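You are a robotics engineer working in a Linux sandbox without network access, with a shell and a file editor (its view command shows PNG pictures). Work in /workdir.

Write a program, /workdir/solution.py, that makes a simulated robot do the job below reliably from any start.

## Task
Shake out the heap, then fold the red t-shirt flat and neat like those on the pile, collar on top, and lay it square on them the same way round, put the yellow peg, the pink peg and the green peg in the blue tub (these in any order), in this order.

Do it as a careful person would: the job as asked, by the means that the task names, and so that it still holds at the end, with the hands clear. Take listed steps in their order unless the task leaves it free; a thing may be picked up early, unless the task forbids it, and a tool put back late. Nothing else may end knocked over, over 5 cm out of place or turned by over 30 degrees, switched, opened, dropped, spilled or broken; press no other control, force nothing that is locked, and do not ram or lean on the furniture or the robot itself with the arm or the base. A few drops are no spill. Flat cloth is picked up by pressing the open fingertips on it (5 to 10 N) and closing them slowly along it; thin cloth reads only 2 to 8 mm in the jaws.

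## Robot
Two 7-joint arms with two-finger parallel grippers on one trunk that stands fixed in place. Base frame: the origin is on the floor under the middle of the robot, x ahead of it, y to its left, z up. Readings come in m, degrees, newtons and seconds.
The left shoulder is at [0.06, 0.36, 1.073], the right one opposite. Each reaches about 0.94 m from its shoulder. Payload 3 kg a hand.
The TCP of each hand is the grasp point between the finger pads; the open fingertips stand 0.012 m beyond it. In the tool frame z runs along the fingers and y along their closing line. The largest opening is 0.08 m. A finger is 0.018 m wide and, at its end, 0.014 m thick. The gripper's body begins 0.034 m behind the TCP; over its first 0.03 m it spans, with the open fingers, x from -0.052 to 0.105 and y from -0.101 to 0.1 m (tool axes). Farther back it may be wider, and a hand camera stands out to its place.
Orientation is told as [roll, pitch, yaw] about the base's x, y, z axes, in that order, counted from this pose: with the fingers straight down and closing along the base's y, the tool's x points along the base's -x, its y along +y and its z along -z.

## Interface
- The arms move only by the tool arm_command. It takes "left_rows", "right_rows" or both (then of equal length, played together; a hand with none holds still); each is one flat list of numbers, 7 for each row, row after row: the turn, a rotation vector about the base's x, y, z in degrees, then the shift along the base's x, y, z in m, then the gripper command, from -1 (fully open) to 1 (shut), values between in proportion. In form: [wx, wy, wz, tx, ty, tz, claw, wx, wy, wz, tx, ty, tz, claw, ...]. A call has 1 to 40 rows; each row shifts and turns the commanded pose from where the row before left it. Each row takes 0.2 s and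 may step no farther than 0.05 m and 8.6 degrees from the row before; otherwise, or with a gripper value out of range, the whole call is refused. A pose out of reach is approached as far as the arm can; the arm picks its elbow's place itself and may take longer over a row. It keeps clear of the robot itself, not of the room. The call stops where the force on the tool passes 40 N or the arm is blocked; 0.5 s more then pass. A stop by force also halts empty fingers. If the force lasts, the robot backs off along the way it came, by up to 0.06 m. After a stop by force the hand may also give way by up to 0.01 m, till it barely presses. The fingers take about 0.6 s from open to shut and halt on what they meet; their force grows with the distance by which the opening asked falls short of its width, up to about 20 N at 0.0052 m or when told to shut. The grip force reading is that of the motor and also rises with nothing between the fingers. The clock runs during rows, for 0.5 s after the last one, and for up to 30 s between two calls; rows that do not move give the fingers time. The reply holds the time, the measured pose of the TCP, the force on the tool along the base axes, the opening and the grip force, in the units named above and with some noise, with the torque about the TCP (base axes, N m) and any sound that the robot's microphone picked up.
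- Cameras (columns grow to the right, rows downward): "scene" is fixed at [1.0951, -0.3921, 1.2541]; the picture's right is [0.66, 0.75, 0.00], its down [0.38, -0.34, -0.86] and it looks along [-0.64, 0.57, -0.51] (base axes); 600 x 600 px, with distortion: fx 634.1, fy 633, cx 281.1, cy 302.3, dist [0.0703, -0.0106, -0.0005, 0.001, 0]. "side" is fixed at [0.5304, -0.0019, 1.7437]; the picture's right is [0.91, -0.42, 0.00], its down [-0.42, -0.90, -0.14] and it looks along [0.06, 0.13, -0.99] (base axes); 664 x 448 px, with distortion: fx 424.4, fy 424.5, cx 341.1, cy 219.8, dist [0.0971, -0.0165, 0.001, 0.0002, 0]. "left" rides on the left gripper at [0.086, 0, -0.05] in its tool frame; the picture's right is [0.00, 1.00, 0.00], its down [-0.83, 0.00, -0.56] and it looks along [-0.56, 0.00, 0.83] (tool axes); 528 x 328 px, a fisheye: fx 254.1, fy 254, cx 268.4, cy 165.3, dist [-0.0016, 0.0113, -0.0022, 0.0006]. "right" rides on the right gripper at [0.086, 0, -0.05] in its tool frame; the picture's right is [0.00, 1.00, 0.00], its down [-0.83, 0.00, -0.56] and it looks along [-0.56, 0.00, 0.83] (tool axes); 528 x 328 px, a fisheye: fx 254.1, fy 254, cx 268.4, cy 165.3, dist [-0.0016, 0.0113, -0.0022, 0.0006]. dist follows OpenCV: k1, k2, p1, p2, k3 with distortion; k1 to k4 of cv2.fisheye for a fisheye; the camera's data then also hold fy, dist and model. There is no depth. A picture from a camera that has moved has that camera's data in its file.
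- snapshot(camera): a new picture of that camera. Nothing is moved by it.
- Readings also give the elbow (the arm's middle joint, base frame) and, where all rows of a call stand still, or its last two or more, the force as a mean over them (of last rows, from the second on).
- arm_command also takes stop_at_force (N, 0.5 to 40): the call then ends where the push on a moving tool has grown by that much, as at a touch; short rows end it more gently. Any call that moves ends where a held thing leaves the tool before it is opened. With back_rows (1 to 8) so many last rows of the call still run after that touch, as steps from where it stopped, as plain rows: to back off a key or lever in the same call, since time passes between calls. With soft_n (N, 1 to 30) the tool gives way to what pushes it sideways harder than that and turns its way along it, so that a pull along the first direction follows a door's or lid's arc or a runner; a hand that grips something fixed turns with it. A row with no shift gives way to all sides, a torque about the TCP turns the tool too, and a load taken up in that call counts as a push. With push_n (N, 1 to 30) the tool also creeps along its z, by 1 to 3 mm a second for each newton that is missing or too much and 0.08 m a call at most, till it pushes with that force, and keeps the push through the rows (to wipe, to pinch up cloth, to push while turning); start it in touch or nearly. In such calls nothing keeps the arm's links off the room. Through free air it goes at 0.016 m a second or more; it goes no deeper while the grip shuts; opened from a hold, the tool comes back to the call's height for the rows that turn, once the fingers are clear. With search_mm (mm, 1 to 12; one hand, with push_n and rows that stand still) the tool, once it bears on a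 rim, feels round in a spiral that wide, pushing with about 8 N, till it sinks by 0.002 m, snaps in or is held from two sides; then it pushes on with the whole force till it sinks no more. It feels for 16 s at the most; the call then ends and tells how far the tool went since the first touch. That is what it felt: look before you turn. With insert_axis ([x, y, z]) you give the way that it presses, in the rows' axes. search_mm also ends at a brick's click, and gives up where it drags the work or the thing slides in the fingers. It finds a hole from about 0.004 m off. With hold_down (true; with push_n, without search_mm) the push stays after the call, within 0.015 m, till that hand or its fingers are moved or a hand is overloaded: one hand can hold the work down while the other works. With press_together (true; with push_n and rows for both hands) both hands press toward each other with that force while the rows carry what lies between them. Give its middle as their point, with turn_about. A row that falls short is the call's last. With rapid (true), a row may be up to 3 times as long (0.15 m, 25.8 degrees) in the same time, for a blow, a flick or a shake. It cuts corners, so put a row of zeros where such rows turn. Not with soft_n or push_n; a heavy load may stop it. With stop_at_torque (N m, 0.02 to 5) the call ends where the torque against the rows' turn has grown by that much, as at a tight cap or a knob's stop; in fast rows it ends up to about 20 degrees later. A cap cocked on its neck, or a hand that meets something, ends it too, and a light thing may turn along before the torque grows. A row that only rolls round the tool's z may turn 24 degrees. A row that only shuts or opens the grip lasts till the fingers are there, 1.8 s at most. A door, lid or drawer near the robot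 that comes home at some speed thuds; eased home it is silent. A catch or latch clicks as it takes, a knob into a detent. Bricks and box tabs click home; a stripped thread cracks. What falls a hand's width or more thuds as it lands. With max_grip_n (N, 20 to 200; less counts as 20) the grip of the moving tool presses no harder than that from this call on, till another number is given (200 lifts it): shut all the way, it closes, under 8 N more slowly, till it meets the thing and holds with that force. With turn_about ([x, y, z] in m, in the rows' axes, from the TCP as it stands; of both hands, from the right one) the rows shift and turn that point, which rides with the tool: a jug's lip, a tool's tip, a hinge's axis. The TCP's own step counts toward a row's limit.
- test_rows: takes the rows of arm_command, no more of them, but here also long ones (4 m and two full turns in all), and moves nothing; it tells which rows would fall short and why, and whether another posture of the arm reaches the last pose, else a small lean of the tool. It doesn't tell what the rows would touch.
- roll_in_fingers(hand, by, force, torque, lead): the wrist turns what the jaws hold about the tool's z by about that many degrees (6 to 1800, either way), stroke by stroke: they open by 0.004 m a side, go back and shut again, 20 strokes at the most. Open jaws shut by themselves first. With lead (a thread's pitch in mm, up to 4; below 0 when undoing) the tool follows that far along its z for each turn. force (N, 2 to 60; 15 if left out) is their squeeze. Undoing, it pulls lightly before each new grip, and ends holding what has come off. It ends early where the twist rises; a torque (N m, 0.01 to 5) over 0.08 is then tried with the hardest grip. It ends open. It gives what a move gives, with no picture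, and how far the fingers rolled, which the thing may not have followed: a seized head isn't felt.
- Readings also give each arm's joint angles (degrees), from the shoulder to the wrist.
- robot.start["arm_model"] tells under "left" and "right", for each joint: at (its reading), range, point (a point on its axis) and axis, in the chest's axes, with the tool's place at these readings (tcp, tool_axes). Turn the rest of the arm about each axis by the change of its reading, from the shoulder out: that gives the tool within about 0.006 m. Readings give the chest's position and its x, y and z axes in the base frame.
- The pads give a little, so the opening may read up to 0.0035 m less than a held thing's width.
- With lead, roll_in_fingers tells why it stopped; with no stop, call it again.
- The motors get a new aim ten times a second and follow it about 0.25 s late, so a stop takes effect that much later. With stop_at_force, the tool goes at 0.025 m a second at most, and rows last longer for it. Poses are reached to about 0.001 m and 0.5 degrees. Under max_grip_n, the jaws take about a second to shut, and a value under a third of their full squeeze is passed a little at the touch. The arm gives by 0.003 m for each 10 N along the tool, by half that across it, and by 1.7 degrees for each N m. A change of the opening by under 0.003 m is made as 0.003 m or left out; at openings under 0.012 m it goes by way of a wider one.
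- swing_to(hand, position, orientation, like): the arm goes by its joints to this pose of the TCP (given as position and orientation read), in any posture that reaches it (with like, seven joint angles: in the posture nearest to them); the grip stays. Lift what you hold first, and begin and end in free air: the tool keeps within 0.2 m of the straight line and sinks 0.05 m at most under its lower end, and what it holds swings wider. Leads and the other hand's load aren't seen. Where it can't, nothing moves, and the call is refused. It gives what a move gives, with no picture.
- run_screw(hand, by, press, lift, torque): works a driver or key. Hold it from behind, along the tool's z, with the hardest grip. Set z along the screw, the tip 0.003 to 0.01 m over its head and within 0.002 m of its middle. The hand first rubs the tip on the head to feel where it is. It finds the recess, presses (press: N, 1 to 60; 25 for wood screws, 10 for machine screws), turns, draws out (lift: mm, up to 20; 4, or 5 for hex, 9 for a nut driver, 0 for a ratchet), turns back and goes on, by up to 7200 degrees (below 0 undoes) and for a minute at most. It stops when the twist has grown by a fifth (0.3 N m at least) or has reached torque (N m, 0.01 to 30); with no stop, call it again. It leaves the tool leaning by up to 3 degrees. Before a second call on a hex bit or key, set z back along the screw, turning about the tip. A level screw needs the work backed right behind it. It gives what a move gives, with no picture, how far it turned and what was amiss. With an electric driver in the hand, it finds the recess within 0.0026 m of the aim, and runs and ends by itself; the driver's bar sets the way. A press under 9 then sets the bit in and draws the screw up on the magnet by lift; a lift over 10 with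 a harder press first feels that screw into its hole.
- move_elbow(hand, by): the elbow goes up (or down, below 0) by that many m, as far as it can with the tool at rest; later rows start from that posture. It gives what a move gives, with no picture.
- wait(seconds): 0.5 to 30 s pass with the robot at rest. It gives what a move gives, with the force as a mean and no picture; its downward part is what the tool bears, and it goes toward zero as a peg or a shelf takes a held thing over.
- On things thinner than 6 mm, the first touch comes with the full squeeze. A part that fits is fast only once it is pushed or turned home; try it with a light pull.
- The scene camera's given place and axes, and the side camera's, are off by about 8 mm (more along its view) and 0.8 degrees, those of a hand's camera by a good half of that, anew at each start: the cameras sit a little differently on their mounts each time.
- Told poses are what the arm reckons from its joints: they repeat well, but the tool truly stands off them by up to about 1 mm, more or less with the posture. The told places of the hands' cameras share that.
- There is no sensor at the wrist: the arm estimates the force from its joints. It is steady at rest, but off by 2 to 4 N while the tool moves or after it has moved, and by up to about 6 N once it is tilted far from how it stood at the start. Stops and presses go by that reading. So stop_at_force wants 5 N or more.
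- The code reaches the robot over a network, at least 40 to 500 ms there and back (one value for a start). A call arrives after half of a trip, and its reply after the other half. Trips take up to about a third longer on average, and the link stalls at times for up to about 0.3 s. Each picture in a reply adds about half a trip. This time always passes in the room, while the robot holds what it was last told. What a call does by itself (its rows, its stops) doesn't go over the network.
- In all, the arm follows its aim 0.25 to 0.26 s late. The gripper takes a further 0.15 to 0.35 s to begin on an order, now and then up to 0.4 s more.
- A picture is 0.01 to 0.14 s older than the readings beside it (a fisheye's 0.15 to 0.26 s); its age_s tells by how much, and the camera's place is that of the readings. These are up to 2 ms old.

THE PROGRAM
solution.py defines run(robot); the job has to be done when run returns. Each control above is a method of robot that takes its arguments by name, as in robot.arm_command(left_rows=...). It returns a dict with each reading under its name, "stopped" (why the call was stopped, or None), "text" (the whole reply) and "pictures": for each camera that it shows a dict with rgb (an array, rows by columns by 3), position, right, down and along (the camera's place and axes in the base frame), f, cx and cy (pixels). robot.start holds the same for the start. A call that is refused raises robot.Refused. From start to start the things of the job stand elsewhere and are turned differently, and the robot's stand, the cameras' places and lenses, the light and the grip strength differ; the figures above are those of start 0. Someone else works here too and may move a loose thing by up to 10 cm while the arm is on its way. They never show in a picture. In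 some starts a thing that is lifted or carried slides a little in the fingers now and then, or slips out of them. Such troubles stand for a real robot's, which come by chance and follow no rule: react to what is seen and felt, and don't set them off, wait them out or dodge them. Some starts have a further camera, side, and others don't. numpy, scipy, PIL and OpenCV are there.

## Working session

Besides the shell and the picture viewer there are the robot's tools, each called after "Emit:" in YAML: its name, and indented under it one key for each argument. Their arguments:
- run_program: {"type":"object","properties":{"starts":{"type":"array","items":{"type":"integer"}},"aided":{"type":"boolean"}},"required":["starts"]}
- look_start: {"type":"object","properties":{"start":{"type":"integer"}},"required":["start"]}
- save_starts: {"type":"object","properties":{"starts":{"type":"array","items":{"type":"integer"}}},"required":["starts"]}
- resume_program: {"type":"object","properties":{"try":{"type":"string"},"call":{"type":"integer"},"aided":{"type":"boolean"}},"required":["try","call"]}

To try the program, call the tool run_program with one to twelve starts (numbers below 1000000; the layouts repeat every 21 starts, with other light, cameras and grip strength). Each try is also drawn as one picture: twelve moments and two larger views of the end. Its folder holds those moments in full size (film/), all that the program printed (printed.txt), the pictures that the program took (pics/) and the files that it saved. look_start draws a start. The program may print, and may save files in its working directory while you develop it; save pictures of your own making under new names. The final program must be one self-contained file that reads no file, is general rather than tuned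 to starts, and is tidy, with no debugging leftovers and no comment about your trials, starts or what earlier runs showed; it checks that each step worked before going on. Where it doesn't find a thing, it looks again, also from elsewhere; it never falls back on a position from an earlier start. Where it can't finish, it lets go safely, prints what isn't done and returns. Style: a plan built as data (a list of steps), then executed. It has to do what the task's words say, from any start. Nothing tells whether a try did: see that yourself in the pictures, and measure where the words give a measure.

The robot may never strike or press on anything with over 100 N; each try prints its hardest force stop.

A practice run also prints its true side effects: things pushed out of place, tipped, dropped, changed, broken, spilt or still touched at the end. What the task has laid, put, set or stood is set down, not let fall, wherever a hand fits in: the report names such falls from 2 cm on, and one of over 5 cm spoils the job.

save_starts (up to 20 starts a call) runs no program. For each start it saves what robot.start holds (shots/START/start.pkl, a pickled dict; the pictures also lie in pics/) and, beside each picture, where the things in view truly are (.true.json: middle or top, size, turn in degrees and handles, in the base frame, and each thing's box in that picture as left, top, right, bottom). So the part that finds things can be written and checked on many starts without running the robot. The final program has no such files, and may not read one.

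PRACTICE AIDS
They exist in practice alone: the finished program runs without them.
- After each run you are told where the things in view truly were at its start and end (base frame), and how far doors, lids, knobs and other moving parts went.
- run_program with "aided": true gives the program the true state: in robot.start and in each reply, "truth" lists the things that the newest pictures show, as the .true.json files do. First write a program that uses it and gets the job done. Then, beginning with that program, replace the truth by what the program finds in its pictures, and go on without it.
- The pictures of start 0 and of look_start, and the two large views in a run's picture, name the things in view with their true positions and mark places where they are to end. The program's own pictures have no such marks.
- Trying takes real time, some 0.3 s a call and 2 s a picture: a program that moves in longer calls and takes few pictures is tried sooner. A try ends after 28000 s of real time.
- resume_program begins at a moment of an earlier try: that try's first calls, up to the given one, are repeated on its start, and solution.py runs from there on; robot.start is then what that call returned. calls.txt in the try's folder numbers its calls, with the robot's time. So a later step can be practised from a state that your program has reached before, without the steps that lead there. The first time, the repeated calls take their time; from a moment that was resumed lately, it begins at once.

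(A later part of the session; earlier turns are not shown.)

View /workdir/dev/m_side_a.jpg

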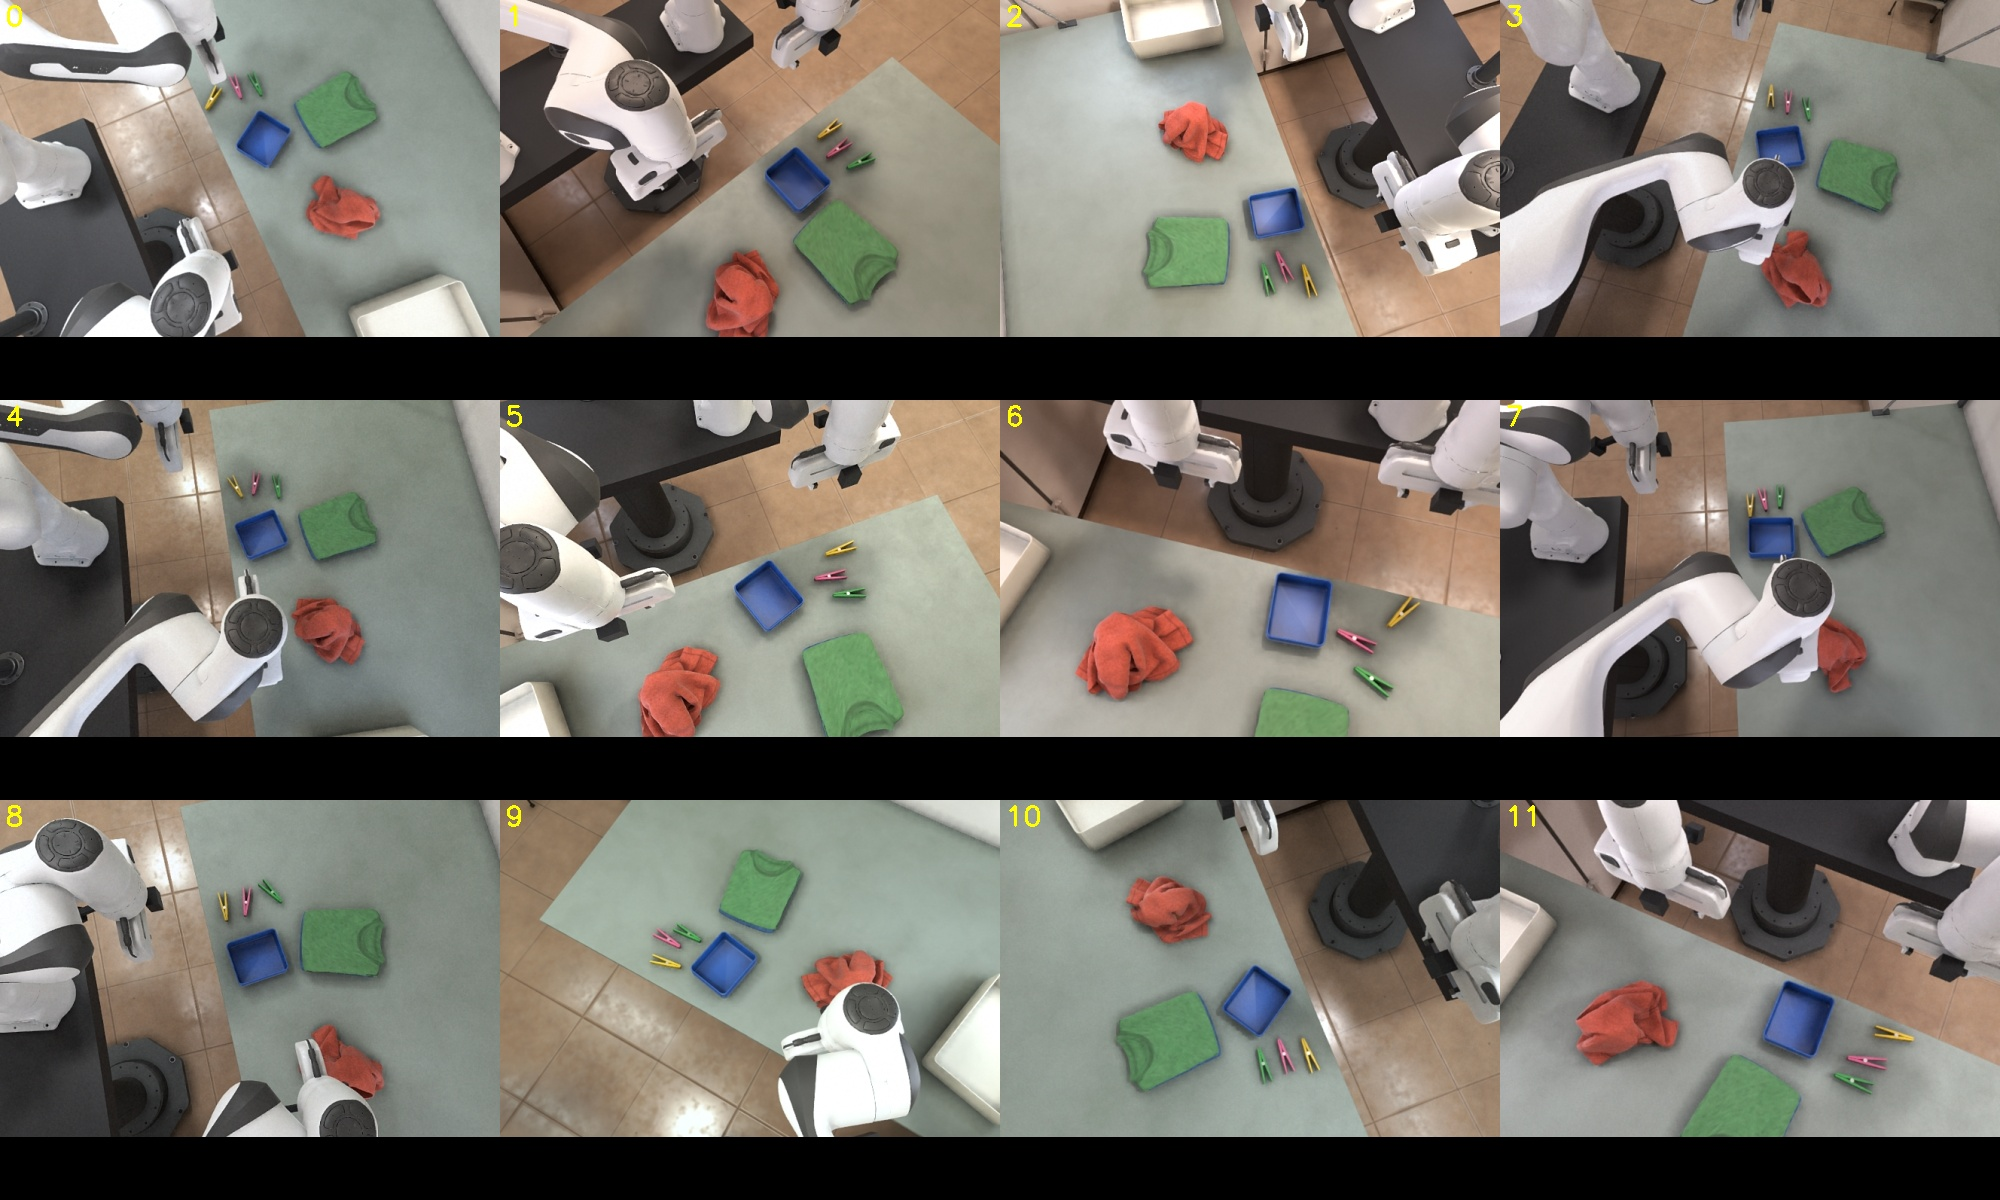

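View /workdir/dev/m_side_b.jpg

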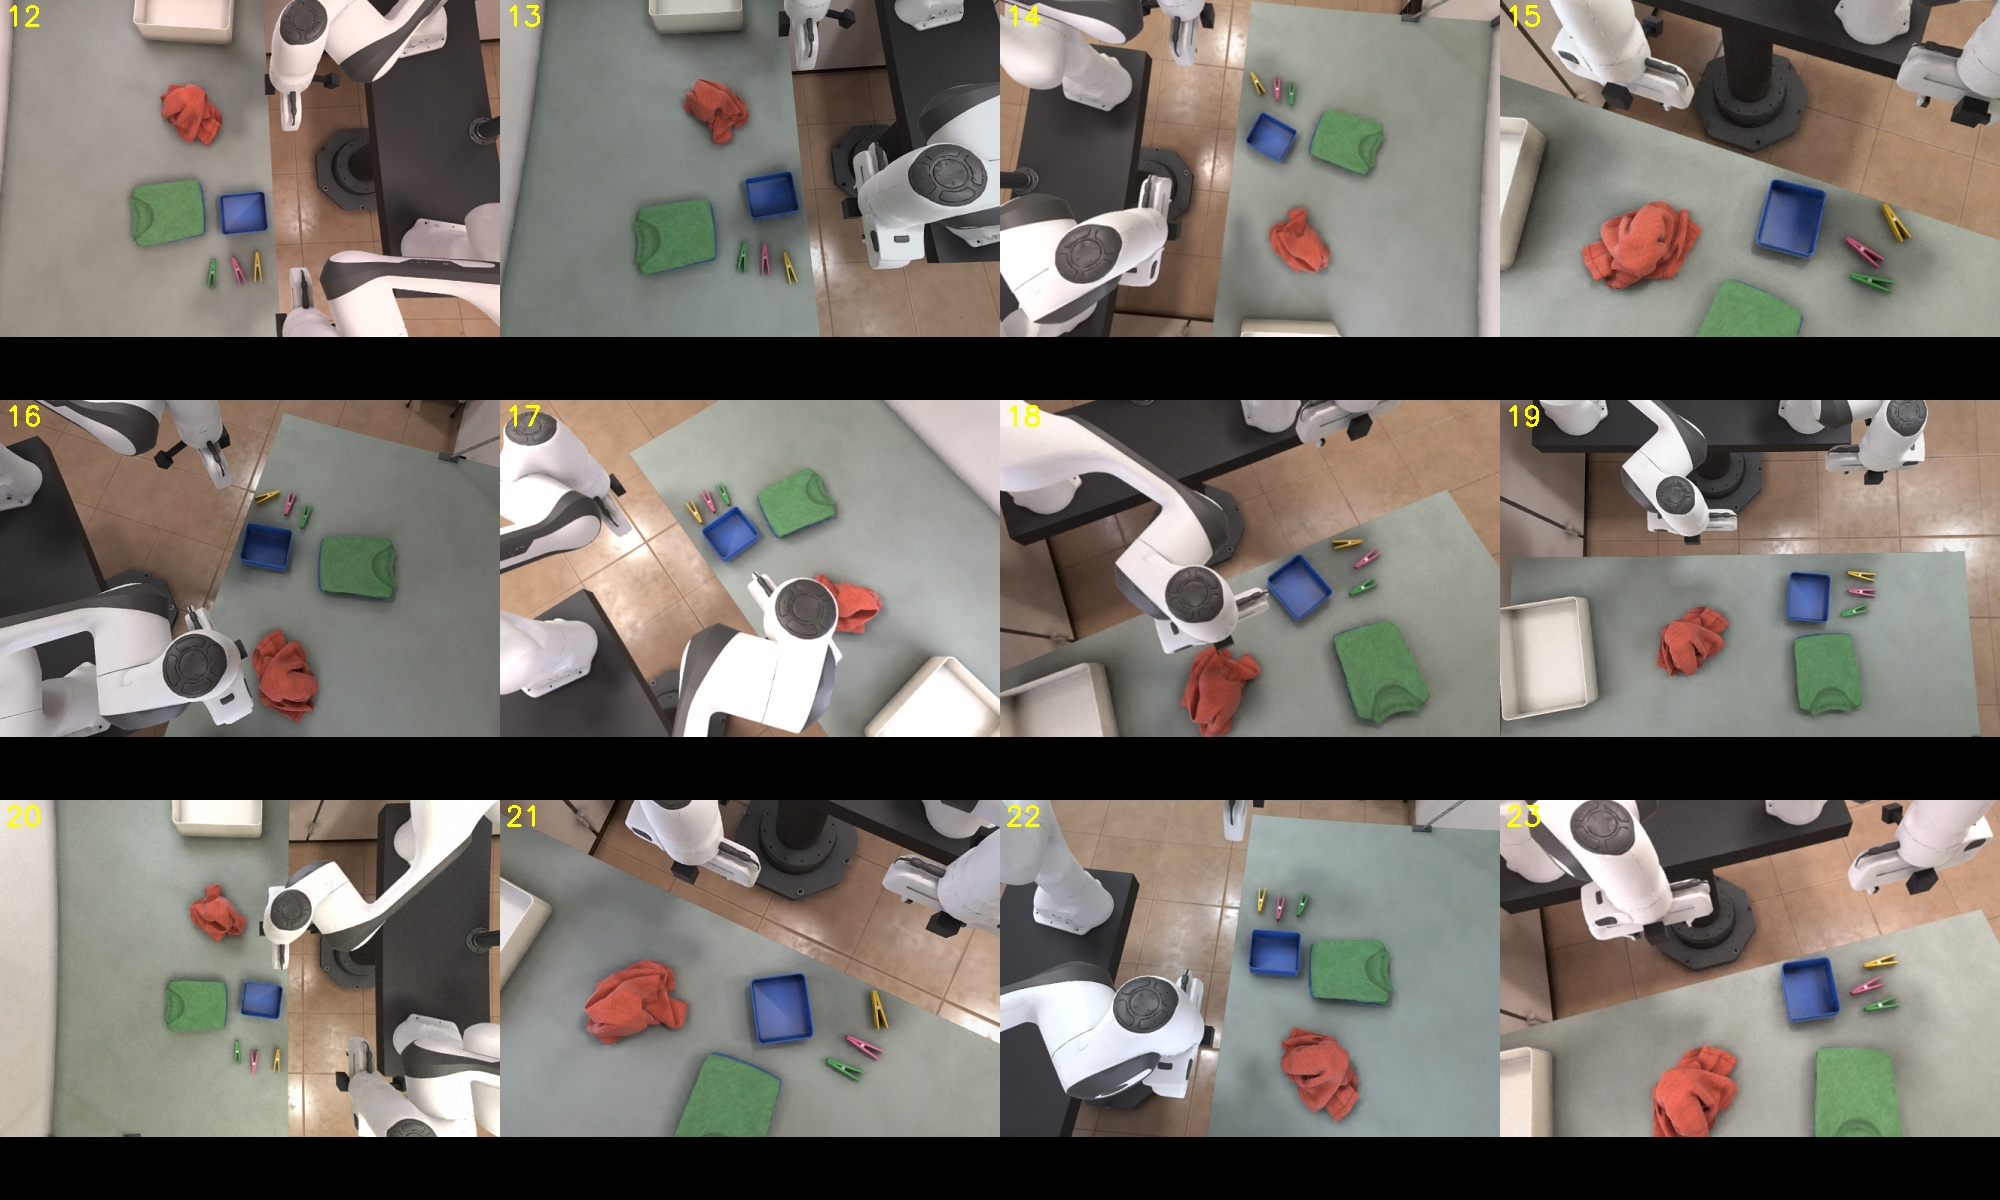

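```bash
cd /workdir; python3 - <<'E'
import json,pickle,glob
for i in (3,20,39):
    th={}
    for f in glob.glob(f'shots/{i}/pics/*.true.json'):
        for t in json.load(open(f))['things']: th[t['name']]=t
    for n,t in th.items():
        if 'shirt' in n or 'basket' in n: print(i,t)
for i in range(21):
    th={}
    for f in glob.glob(f'shots/{i}/pics/*.true.json'):
        for t in json.load(open(f))['things']: th[t['name']]=t
    t=th['small red t-shirt']; print(i,t['centre'],t['own_corners'],t['neck'],t['lies_open'],t['top_z'])
E
```

```text
3 {'name': 'small red t-shirt', 'centre': [0.77, -0.063, 0.775], 'corners': [[0.769, -0.156, 0.747], [0.874, -0.072, 0.747], [0.764, 0.057, 0.751], [0.664, -0.034, 0.742]], 'top_z': 0.857, 'own_corners': [[0.763, -0.107, 0.741], [0.743, -0.057, 0.742], [0.76, 0.053, 0.741], [0.828, -0.103, 0.741]], 'lies_open': 0.18, 'neck': [0.771, -0.033, 0.796], 'box': [29, 167, 97, 253]}
3 {'name': 'folded green t-shirt', 'centre': [0.889, 0.269, 0.771], 'size': [0.189, 0.229, 0.021], 'yaw': -95.0, 'tilt': 0, 'foot_top_z': [0.761, 0.782], 'box': [135, 216, 216, 279]}
3 {'name': 'folded blue t-shirt', 'centre': [0.89, 0.266, 0.75], 'size': [0.189, 0.229, 0.021], 'yaw': -97.0, 'tilt': 0, 'foot_top_z': [0.738, 0.762], 'box': [140, 208, 218, 270]}
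20 {'name': 'small red t-shirt', 'centre': [0.77, -0.087, 0.775], 'corners': [[0.776, -0.207, 0.751], [0.876, -0.116, 0.742], [0.771, 0.006, 0.747], [0.666, -0.078, 0.747]], 'top_z': 0.857, 'own_corners': [[0.777, -0.044, 0.741], [0.797, -0.094, 0.742], [0.779, -0.203, 0.741], [0.712, -0.048, 0.741]], 'lies_open': 0.18, 'neck': [0.769, -0.117, 0.797], 'box': [61, 216, 131, 290]}
20 {'name': 'folded green t-shirt', 'centre': [0.851, 0.238, 0.771], 'size': [0.189, 0.229, 0.021], 'yaw': -90.0, 'tilt': 0, 'foot_top_z': [0.761, 0.782], 'box': [179, 255, 255, 303]}
39 {'name': 'small red t-shirt', 'centre': [0.77, -0.113, 0.775], 'corners': [[0.769, -0.206, 0.747], [0.874, -0.122, 0.747], [0.764, 0.007, 0.751], [0.664, -0.084, 0.742]], 'top_z': 0.857, 'own_corners': [[0.763, -0.157, 0.741], [0.743, -0.107, 0.742], [0.76, 0.003, 0.741], [0.828, -0.153, 0.741]], 'lies_open': 0.18, 'neck': [0.771, -0.083, 0.796], 'box': [26, 134, 98, 235]}
39 {'name': 'folded green t-shirt', 'centre': [0.887, 0.281, 0.771], 'size': [0.189, 0.229, 0.021], 'yaw': -97.0, 'tilt': 0, 'foot_top_z': [0.761, 0.782], 'box': [177, 189, 268, 266]}
39 {'name': 'folded blue t-shirt', 'centre': [0.888, 0.276, 0.75], 'size': [0.189, 0.229, 0.021], 'yaw': -98.0, 'tilt': 0, 'foot_top_z': [0.738, 0.762], 'box': [182, 180, 271, 244]}
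39 {'name': 'washing basket', 'centre': [0.733, -0.472, 0.785], 'size': [0.3, 0.22, 0.09], 'yaw': -3.0, 'tilt': 0, 'foot_top_z': [0.74, 0.83], 'box': [-22, 109, 26, 232]}
0 [0.77, -0.113, 0.775] [[0.763, -0.157, 0.741], [0.743, -0.107, 0.742], [0.76, 0.003, 0.741], [0.828, -0.153, 0.741]] [0.771, -0.083, 0.796] 0.18 0.857
1 [0.773, -0.041, 0.772] [[0.694, -0.046, 0.741], [0.766, -0.037, 0.741], [0.822, -0.139, 0.741], [0.718, 0.036, 0.741]] [0.857, -0.063, 0.745] 0.21 0.851
2 [0.767, -0.11, 0.772] [[0.846, -0.105, 0.741], [0.774, -0.114, 0.741], [0.718, -0.011, 0.741], [0.822, -0.186, 0.741]] [0.683, -0.087, 0.745] 0.2 0.851
3 [0.77, -0.063, 0.775] [[0.763, -0.107, 0.741], [0.743, -0.057, 0.742], [0.76, 0.053, 0.741], [0.828, -0.103, 0.741]] [0.771, -0.033, 0.796] 0.18 0.857
4 [0.773, -0.041, 0.772] [[0.694, -0.046, 0.741], [0.766, -0.037, 0.741], [0.822, -0.139, 0.741], [0.718, 0.036, 0.741]] [0.857, -0.063, 0.745] 0.21 0.851
5 [0.767, -0.009, 0.772] [[0.846, -0.005, 0.741], [0.774, -0.014, 0.741], [0.718, 0.089, 0.741], [0.822, -0.086, 0.741]] [0.683, 0.013, 0.745] 0.2 0.851
6 [0.767, -0.109, 0.772] [[0.846, -0.105, 0.741], [0.774, -0.114, 0.741], [0.718, -0.011, 0.741], [0.822, -0.186, 0.741]] [0.683, -0.087, 0.745] 0.2 0.851
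7 [0.77, -0.037, 0.775] [[0.777, 0.007, 0.741], [0.797, -0.043, 0.742], [0.779, -0.153, 0.741], [0.712, 0.003, 0.741]] [0.769, -0.066, 0.797] 0.18 0.857
8 [0.77, -0.013, 0.775] [[0.763, -0.057, 0.741], [0.743, -0.007, 0.742], [0.76, 0.103, 0.741], [0.828, -0.053, 0.741]] [0.771, 0.017, 0.796] 0.18 0.857
9 [0.536, -0.549, 0.772] [[0.595, -0.601, 0.741], [0.538, -0.557, 0.741], [0.57, -0.445, 0.741], [0.52, -0.642, 0.741]] [0.492, -0.474, 0.745] 0.2 0.851
10 [0.773, 0.009, 0.772] [[0.694, 0.004, 0.741], [0.766, 0.013, 0.741], [0.822, -0.089, 0.741], [0.718, 0.086, 0.741]] [0.857, -0.013, 0.745] 0.21 0.851
11 [0.77, -0.113, 0.775] [[0.763, -0.157, 0.741], [0.743, -0.107, 0.742], [0.76, 0.003, 0.741], [0.828, -0.153, 0.741]] [0.771, -0.083, 0.796] 0.18 0.857
12 [0.767, -0.11, 0.772] [[0.846, -0.105, 0.741], [0.774, -0.114, 0.741], [0.718, -0.011, 0.741], [0.822, -0.186, 0.741]] [0.683, -0.087, 0.745] 0.2 0.851
13 [0.77, -0.013, 0.775] [[0.763, -0.057, 0.741], [0.743, -0.007, 0.742], [0.761, 0.102, 0.741], [0.828, -0.053, 0.741]] [0.771, 0.016, 0.796] 0.18 0.857
14 [0.77, -0.113, 0.775] [[0.763, -0.157, 0.741], [0.743, -0.107, 0.742], [0.761, 0.002, 0.741], [0.828, -0.153, 0.741]] [0.771, -0.084, 0.796] 0.18 0.857
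15 [0.773, 0.059, 0.772] [[0.694, 0.055, 0.741], [0.766, 0.064, 0.741], [0.822, -0.039, 0.741], [0.718, 0.136, 0.741]] [0.857, 0.037, 0.745] 0.21 0.851
16 [0.536, -0.549, 0.772] [[0.595, -0.601, 0.741], [0.538, -0.557, 0.741], [0.57, -0.445, 0.741], [0.52, -0.642, 0.741]] [0.492, -0.474, 0.745] 0.2 0.851
17 [0.77, -0.013, 0.775] [[0.763, -0.057, 0.741], [0.743, -0.007, 0.742], [0.761, 0.102, 0.741], [0.828, -0.053, 0.741]] [0.771, 0.016, 0.796] 0.18 0.857
18 [0.77, -0.113, 0.775] [[0.763, -0.157, 0.741], [0.743, -0.107, 0.742], [0.761, 0.002, 0.741], [0.828, -0.153, 0.741]] [0.771, -0.084, 0.796] 0.18 0.857
19 [0.767, -0.01, 0.772] [[0.846, -0.005, 0.741], [0.774, -0.014, 0.741], [0.718, 0.089, 0.741], [0.822, -0.086, 0.741]] [0.683, 0.013, 0.745] 0.2 0.851
20 [0.77, -0.087, 0.775] [[0.777, -0.044, 0.741], [0.797, -0.094, 0.742], [0.779, -0.203, 0.741], [0.712, -0.048, 0.741]] [0.769, -0.117, 0.797] 0.18 0.857
```

Emit:
look_start:
  start: 39

```text
time_s: 0.0
left_position: [0.5762, 0.3742, 1.0545]
left_orientation: [0.0, 0.0, 0.0]
left_force: [0.0, 0.0, 0.0]
left_wrist_torque: [0.0, 0.0, 0.0]
left_finger_gap: 0.0802
left_grip_force: 0.0
left_joint angles: [-1.9, -4.3, 0.3, 126.2, 0.0, 58.1, -1.6]
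left_elbow: [0.1189, 0.3621, 1.3939]
right_position: [0.6087, -0.1459, 1.0435]
right_orientation: [0.0, 0.1, -0.1]
right_force: [0.0, 0.0, 0.0]
right_wrist_torque: [0.0, 0.0, 0.0]
right_finger_gap: 0.0802
right_grip_force: 0.1
right_joint angles: [16.0, 8.5, 5.5, 111.9, -0.9, 59.7, 22.0]
right_elbow: [0.1808, -0.3169, 1.373]
chest position: [-0.0001, -0.0001, 1.073]
chest axes: [[1.0, 0.0, 0.0], [0.0, 1.0, 0.0], [0.0, 0.0, 1.0]]
pictures: runs/003_start39/pics/000_scene.png, runs/003_start39/pics/000_right.png, runs/003_start39/pics/000_left.png, runs/003_start39/pics/000_side.png
```

View /workdir/runs/003_start39/pics/000_side.png

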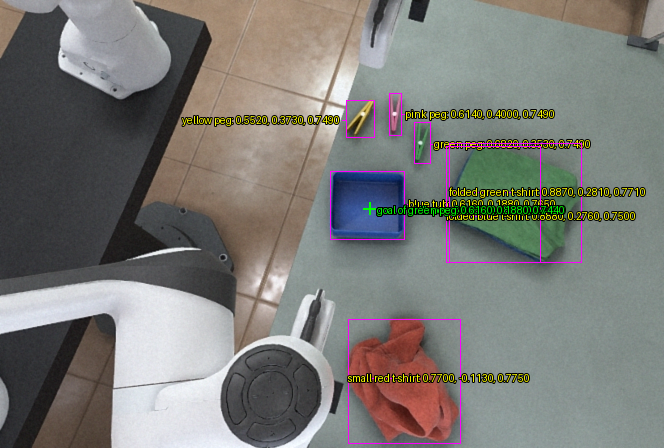

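View /workdir/runs/003_start39/pics/000_scene.png

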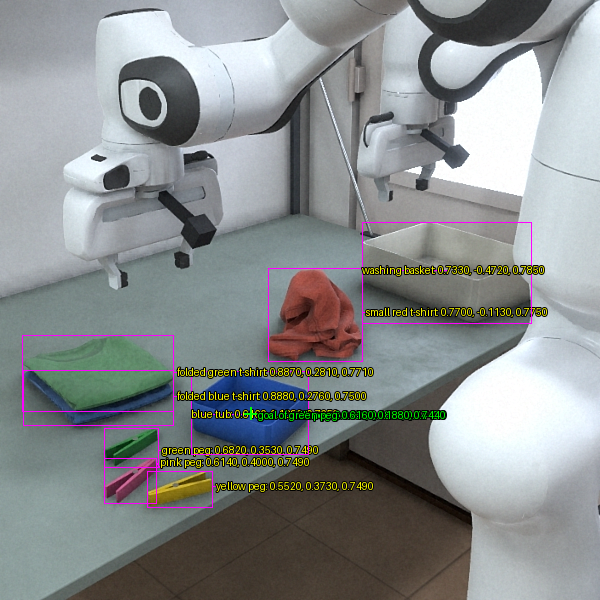

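```bash
cd /workdir; cat > dev/lib0.py <<'E'
import time
import numpy as np, cv2
from scipy.spatial.transform import Rotation as Rot
R0=np.array([[-1.,0,0],[0,1,0],[0,0,-1]])
def rpy(r,p,y): return Rot.from_euler('xyz',[r,p,y],degrees=True).as_matrix()@R0
def tool(yaw=0,lean=0,toward=0):
    """fingers down, turned by yaw, then leaning by lean toward the heading"""
    a=np.radians(toward); ax=np.array([np.sin(a),-np.cos(a),0])
    return Rot.from_rotvec(ax*np.radians(lean)).as_matrix()@rpy(0,0,yaw)
class Bot:
    def __init__(s,robot):
        s.r=robot; s.last=robot.start; s.grip={h:(-1. if s.last[h+'_finger_gap']>0.04 else 1.) for h in('left','right')}; s.t0=time.time()
    def pos(s,h): return np.array(s.last[h+'_position'])
    def rot(s,h): return rpy(*s.last[h+'_orientation'])
    def call(s,name,**k):
        r=getattr(s.r,name)(**k)
        if 'left_position' in r: s.last=r
        return r
    def show(s,tag=''):
        l=s.last
        print(f"[{tag}] t={l['time_s']} wall={time.time()-s.t0:.0f} stop={l['stopped']}",*[f"{h}: {l[h+'_position']} {l[h+'_orientation']} F{l[h+'_force']} gap {l[h+'_finger_gap']} g {l[h+'_grip_force']}" for h in('left','right')],sep='\n   ')
    def rows(s,h,path,grips=None):
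        p,R=s.pos(h),s.rot(h); out=[]
        for i,(q,Q) in enumerate(path):
            out.append([*Rot.from_matrix(Q@R.T).as_rotvec(degrees=True),*(q-p),s.grip[h] if grips is None else grips[i]]); p,R=q,Q
        return out
    def play(s,paths,grips={},**k):
        rows={h:s.rows(h,p,grips.get(h)) for h,p in paths.items()}
        n=len(next(iter(rows.values())))
        for i in range(0,n,40):
            r=s.call('arm_command',**{h+'_rows':[float(x) for row in v[i:i+40] for x in row] for h,v in rows.items()},**k)
            if r['stopped']: print('stopped',r['stopped']); break
        for h,g in grips.items(): s.grip[h]=g[-1]
        return r
    def move(s,step=0.04,turn=7,hold=0,**goals):
        k={a:goals.pop(a) for a in list(goals) if a not in('left','right')}
        G={}
        for h,g in goals.items():
            if not isinstance(g,tuple): g=(g,None)
            G[h]=(s.pos(h) if g[0] is None else np.array(g[0],float), s.rot(h) if g[1] is None else g[1])
        n=max(1,*[int(np.ceil(max(np.linalg.norm(q-s.pos(h))/step,np.degrees(Rot.from_matrix(Q@s.rot(h).T).magnitude())/turn))) for h,(q,Q) in G.items()])
        P={}
        for h,(q,Q) in G.items():
            p,R=s.pos(h),s.rot(h); w=Rot.from_matrix(Q@R.T).as_rotvec()
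            P[h]=[(p+(q-p)*t,Rot.from_rotvec(w*t).as_matrix()@R) for t in list(np.arange(1,n+1)/n)+[1]*hold]
        return s.play(P,**k)
    def jaws(s,n=1,k={},**g):
        rows={h+'_rows':[x for i in range(n) for x in [0,0,0,0,0,0,float(s.grip[h]+(v-s.grip[h])*(i+1)/n)]] for h,v in g.items()}
        s.grip.update(g); return s.call('arm_command',**rows,**k)
    def snap(s,c):
        r=s.r.snapshot(camera=c); s.snapreply=r; return r['pictures'][c]
    def shirt(s,r=None):
        for t in (r or s.last).get('truth',[]):
            if 'red' in t['name']: return t
E
cat > dev/e1.py <<'E'
def run(robot):
    b=Bot(robot); print(robot.start['truth'])
    t=b.shirt(); c=np.array(t['centre'])
    b.move(right=([c[0],c[1],0.92],tool(0,10,20))); b.show('above'); print(b.last['text']); print(list(b.last), list(b.last.get('pictures',{})))
    b.move(right=[c[0],c[1],0.81],step=0.03); b.show('down')
    b.jaws(right=1,n=5); b.show('shut')
    b.move(right=([0.65,-0.1,1.3],tool(0,0,0)),step=0.04); b.show('up')
    b.move(left=([0.45,0.3,1.1],rpy(0,-45,-60)))
    b.show('look')
    for c in('left','side','scene','right'):
        b.snap(c); print(time.time()-b.t0, b.snapreply['text'], b.shirt(b.snapreply))
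E
cat > mk.sh <<'E'
#!/bin/bash
cat "$@" > /workdir/solution.py
E
chmod +x mk.sh; ./mk.sh dev/lib0.py dev/e1.py
```

```text
(no output)
```

Emit:
run_program:
  starts: [0]
  aided: true

```text
start 0: the program ran to its end; ended at 19 s after 9 calls; force stops 0; side effects: child tee is still touched; picture: runs/004_start0/film.png
truly, at the start (base frame, m): small red t-shirt middle [0.77, -0.113, 0.775], its own corners (two of the hem, then the upper outer ends) [[0.763, -0.157, 0.741], [0.743, -0.107, 0.742], [0.76, 0.003, 0.741], [0.828, -0.153, 0.741]], the middle of its top edge [0.771, -0.083, 0.796], 18% lying open; yellow peg middle [0.555, 0.381, 0.749], turned -144.0 degrees; peg tub top [0.643, 0.187, 0.744], turned -58.0 degrees; pink peg middle [0.641, 0.384, 0.749], turned -94.0 degrees; green peg middle [0.702, 0.365, 0.749], turned -90.0 degrees; blue tub middle [0.643, 0.187, 0.765], turned -58.0 degrees
truly, at the end (base frame, m): small red t-shirt middle [0.644, -0.106, 1.204], its own corners (two of the hem, then the upper outer ends) [[0.585, -0.138, 1.069], [0.622, -0.095, 1.082], [0.643, -0.044, 1.154], [0.73, -0.114, 1.1]], the middle of its top edge [0.634, -0.083, 1.276], 15% lying open; yellow peg middle [0.555, 0.381, 0.749], turned -144.0 degrees; peg tub top [0.643, 0.187, 0.744], turned -58.0 degrees; pink peg middle [0.641, 0.384, 0.749], turned -94.0 degrees; green peg middle [0.702, 0.365, 0.749], turned -90.0 degrees; blue tub middle [0.643, 0.187, 0.765], turned -58.0 degrees
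ue', 'right_finger_gap', 'right_grip_force', 'right_joint angles', 'right_elbow', "right joints allow a turn about the tool's z of", 'chest position', 'chest axes', 'truth', 'pictures'] []
[down] t=4.5 wall=7 stop=None
   left: [0.5761, 0.3829, 1.0316] [0.0, 0.0, 0.0] F[0.9, 0.2, 0.1] gap 0.08 g 0.1
   right: [0.7697, -0.1118, 0.8101] [3.5, -9.2, 0.0] F[-0.8, -1.1, 1.0] gap 0.08 g 0.1
[shut] t=10.1 wall=37 stop=None
   left: [0.5761, 0.3829, 1.0316] [0.0, 0.1, 0.0] F[0.8, 0.2, 0.1] gap 0.08 g 0.1
   right: [0.7694, -0.1117, 0.8104] [3.4, -9.2, 0.0] F[-0.9, -1.1, 1.1] gap 0.0055 g 19.6
[up] t=13.6 wall=57 stop=None
   left: [0.5762, 0.3828, 1.0315] [0.0, 0.0, 0.0] F[0.8, 0.0, 0.0] gap 0.08 g 0.0
   right: [0.6496, -0.1006, 1.3006] [0.1, -0.4, 0.0] F[1.7, -1.4, -0.7] gap 0.0055 g 20.3
[look] t=16.6 wall=69 stop=None
   left: [0.4495, 0.2999, 1.0994] [0.4, -44.9, -60.5] F[0.7, -0.8, -1.7] gap 0.08 g 0.0
   right: [0.65, -0.1005, 1.3004] [0.2, -0.5, 0.0] F[0.6, -2.1, 0.3] gap 0.0055 g 19.8
72.11683773994446 taken {'name': 'small red t-shirt', 'centre': [0.644, -0.106, 1.204], 'corners': [[0.587, -0.191, 1.131], [0.747, -0.136, 1.102], [0.712, -0.066, 1.159], [0.528, -0.072, 1.154]], 'top_z': 1.332, 'own_corners': [[0.586, -0.137, 1.069], [0.621, -0.095, 1.082], [0.642, -0.044, 1.154], [0.73, -0.114, 1.1]], 'lies_open': 0.15, 'neck': [0.634, -0.083, 1.276]}
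74.59547829627991 taken {'name': 'small red t-shirt', 'centre': [0.644, -0.106, 1.204], 'corners': [[0.587, -0.191, 1.132], [0.747, -0.137, 1.102], [0.712, -0.066, 1.159], [0.529, -0.072, 1.153]], 'top_z': 1.332, 'own_corners': [[0.585, -0.138, 1.069], [0.622, -0.095, 1.082], [0.643, -0.044, 1.155], [0.731, -0.114, 1.101]], 'lies_open': 0.15, 'neck': [0.634, -0.083, 1.276]}
76.97908806800842 taken {'name': 'small red t-shirt', 'centre': [0.644, -0.106, 1.204], 'corners': [[0.587, -0.191, 1.132], [0.747, -0.136, 1.102], [0.712, -0.066, 1.159], [0.528, -0.071, 1.153]], 'top_z': 1.332, 'own_corners': [[0.585, -0.138, 1.069], [0.622, -0.095, 1.082], [0.643, -0.044, 1.154], [0.73, -0.114, 1.1]], 'lies_open': 0.15, 'neck': [0.634, -0.083, 1.276]}
79.48075866699219 taken {'name': 'small red t-shirt', 'centre': [0.644, -0.106, 1.204], 'corners': [[0.587, -0.191, 1.132], [0.747, -0.137, 1.102], [0.712, -0.066, 1.159], [0.528, -0.072, 1.153]], 'top_z': 1.332, 'own_corners': [[0.585, -0.138, 1.069], [0.622, -0.095, 1.082], [0.643, -0.044, 1.154], [0.73, -0.114, 1.1]], 'lies_open': 0.15, 'neck': [0.634, -0.083, 1.276]}
```

```bash
cd /workdir; ls runs runs/*
```

```text
runs:
003_start39
004_start0

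runs/003_start39:
pics

runs/004_start0:
calls.txt
film
film.png
pics
printed.txt
solution.py
```

```bash
cd /workdir; head -c 4500 runs/004_start0/printed.txt | tail -c 3000; cat runs/004_start0/calls.txt | cut -c1-200; ls runs/004_start0/pics runs/004_start0/film
```

```text
sition: [0.7705, -0.1141, 0.92]
right_orientation: [3.4, -8.9, 0.0]
right_force: [0.7, -1.8, 1.6]
right_wrist_torque: [0.12, 0.07, 0.04]
right_finger_gap: 0.08
right_grip_force: 0.1
right_joint angles: [17.7, 40.5, 1.7, 84.1, -1.1, 45.8, 19.3]
right_elbow: [0.315, -0.2758, 1.2599]
right joints allow a turn about the tool's z of: [120.0, -250.0]
chest position: [-0.0001, -0.0001, 1.0729]
chest axes: [[1.0, 0.0, 0.0002], [0.0, 1.0, -0.0001], [-0.0002, 0.0001, 1.0]]
['stopped', 'text', 'time_s', 'left_position', 'left_orientation', 'left_force', 'left_wrist_torque', 'left_finger_gap', 'left_grip_force', 'left_joint angles', 'left_elbow', 'right_position', 'right_orientation', 'right_force', 'right_wrist_torque', 'right_finger_gap', 'right_grip_force', 'right_joint angles', 'right_elbow', "right joints allow a turn about the tool's z of", 'chest position', 'chest axes', 'truth', 'pictures'] []
[down] t=4.5 wall=7 stop=None
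   left: [0.5761, 0.3829, 1.0316] [0.0, 0.0, 0.0] F[0.9, 0.2, 0.1] gap 0.08 g 0.1
   right: [0.7697, -0.1118, 0.8101] [3.5, -9.2, 0.0] F[-0.8, -1.1, 1.0] gap 0.08 g 0.1
[shut] t=10.1 wall=37 stop=None
   left: [0.5761, 0.3829, 1.0316] [0.0, 0.1, 0.0] F[0.8, 0.2, 0.1] gap 0.08 g 0.1
   right: [0.7694, -0.1117, 0.8104] [3.4, -9.2, 0.0] F[-0.9, -1.1, 1.1] gap 0.0055 g 19.6
[up] t=13.6 wall=57 stop=None
   left: [0.5762, 0.3828, 1.0315] [0.0, 0.0, 0.0] F[0.8, 0.0, 0.0] gap 0.08 g 0.0
   right: [0.6496, -0.1006, 1.3006] [0.1, -0.4, 0.0] F[1.7, -1.4, -0.7] gap 0.0055 g 20.3
[look] t=16.6 wall=69 stop=None
   left: [0.4495, 0.2999, 1.0994] [0.4, -44.9, -60.5] F[0.7, -0.8, -1.7] gap 0.08 g 0.0
   right: [0.65, -0.1005, 1.3004] [0.2, -0.5, 0.0] F[0.6, -2.1, 0.3] gap 0.0055 g 19.8
72.11683773994446 taken {'name': 'small red t-shirt', 'centre': [0.644, -0.106, 1.204], 'corners': [[0.587, -0.191, 1.131], [0.747, -0.136, 1.102], [0.712, -0.066, 1.159], [0.528, -0.072, 1.154]], 'top_z': 1.332, 'own_corners': [[0.586, -0.137, 1.069], [0.621, -0.095, 1.082], [0.642, -0.044, 1.154], [0.73, -0.114, 1.1]], 'lies_open': 0.15, 'neck': [0.634, -0.083, 1.276]}
74.59547829627991 taken {'name': 'small red t-shirt', 'centre': [0.644, -0.106, 1.204], 'corners': [[0.587, -0.191, 1.132], [0.747, -0.137, 1.102], [0.712, -0.066, 1.159], [0.529, -0.072, 1.153]], 'top_z': 1.332, 'own_corners': [[0.585, -0.138, 1.069], [0.622, -0.095, 1.082], [0.643, -0.044, 1.155], [0.731, -0.114, 1.101]], 'lies_open': 0.15, 'neck': [0.634, -0.083, 1.276]}
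76.97908806800842 taken {'name': 'small red t-shirt', 'centre': [0.644, -0.106, 1.204], 'corners': [[0.587, -0.191, 1.132], [0.747, -0.136, 1.102], [0.712, -0.066, 1.159], [0.528, -0.071, 1.153]], 'top_z': 1.332, 'own_corners': [[0.585, -0.138, 1.069], [0.622, -0.095, 1.082], [0.643, -0.044, 1.154], [0.73, -0.114, 1.1]], 'lies_open': 0.15, 'neck': [0.634, -0.083, 1.276]}
79.48075866699219 taken {'name': 'small red t-shirt', 'centre': [0.644, -0.106, 1.204], 'corners': [[0.587, -0.191, 1.132], [0.747, -0.137, 1.102], [0.712, -0.01 2.7 s arm_command
2 4.5 s arm_command
3 10.1 s arm_command
4 13.6 s arm_command
5 16.6 s arm_command
6 16.8 s snapshot
7 17.3 s snapshot
8 17.8 s snapshot
9 18.2 s snapshot
runs/004_start0/film:
00_0s.png
01_0s.png
02_10s.png
03_10s.png
04_10s.png
05_17s.png
06_17s.png
07_18s.png
08_18s.png
09_18s.png
10_19s.png
11_19s.png

runs/004_start0/pics:
000_left.json
000_left.png
000_right.json
000_right.png
000_scene.json
000_scene.png
000_side.json
000_side.png
008_left.json
008_left.png
009_side.json
009_side.png
010_scene.json
010_scene.png
011_right.json
011_right.png
```

View /workdir/runs/004_start0/film.png

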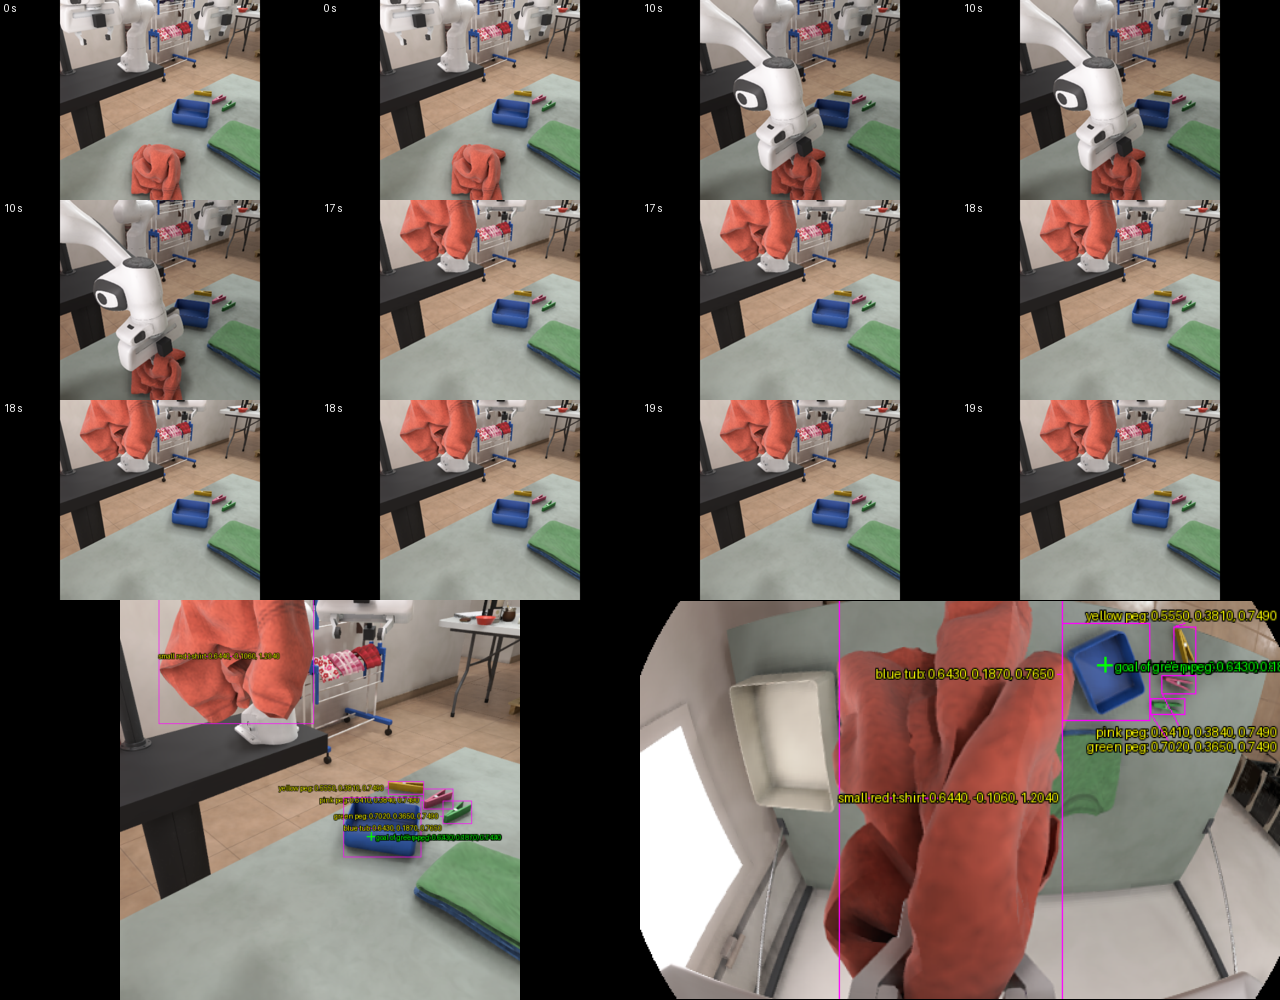

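View /workdir/runs/004_start0/pics/008_left.png

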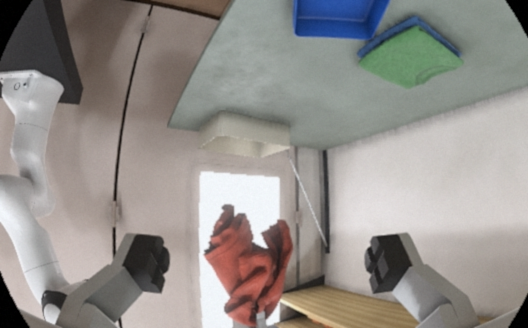

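```bash
cd /workdir; cat > dev/e2.py <<'E'
def grab(b,h,p,R,press=7):
    p=np.array(p,float)
    b.move(**{h:([p[0],p[1],0.80],R)})
    b.move(**{h:[p[0],p[1],0.76]},step=0.02)
    b.move(**{h:[p[0],p[1],0.745]},step=0.005,stop_at_force=6); b.show('touch')
    b.jaws(**{h:1},n=1); b.show('shut')
def run(robot):
    b=Bot(robot); print('wall',time.time())
    t=b.shirt(); c=np.array(t['own_corners'])
    k=np.argmax(np.linalg.norm(c[:2,:2]-t['centre'][:2],axis=1))
    k=np.argmax(np.linalg.norm(c[:,:2]-t['centre'][:2],axis=1))
    p=c[k]; d=np.array(t['centre'])-p; d[2]=0; p=p+d/np.linalg.norm(d)*0.015
    h='right'
    b.move(left=[0.4,0.45,1.1],right=([p[0],p[1],0.92],tool(20,15,20))); b.show('above')
    grab(b,h,p,tool(20,15,20))
    b.move(right=([0.65,-0.1,1.4],tool(0,0,0)),left=([0.45,0.3,1.1],rpy(0,-45,-60))); b.show('up'); print(b.shirt())
    b.snap('left'); print(b.shirt(b.snapreply)); print('wall',time.time())
E
./mk.sh dev/lib0.py dev/e2.py
```

```text
(no output)
```

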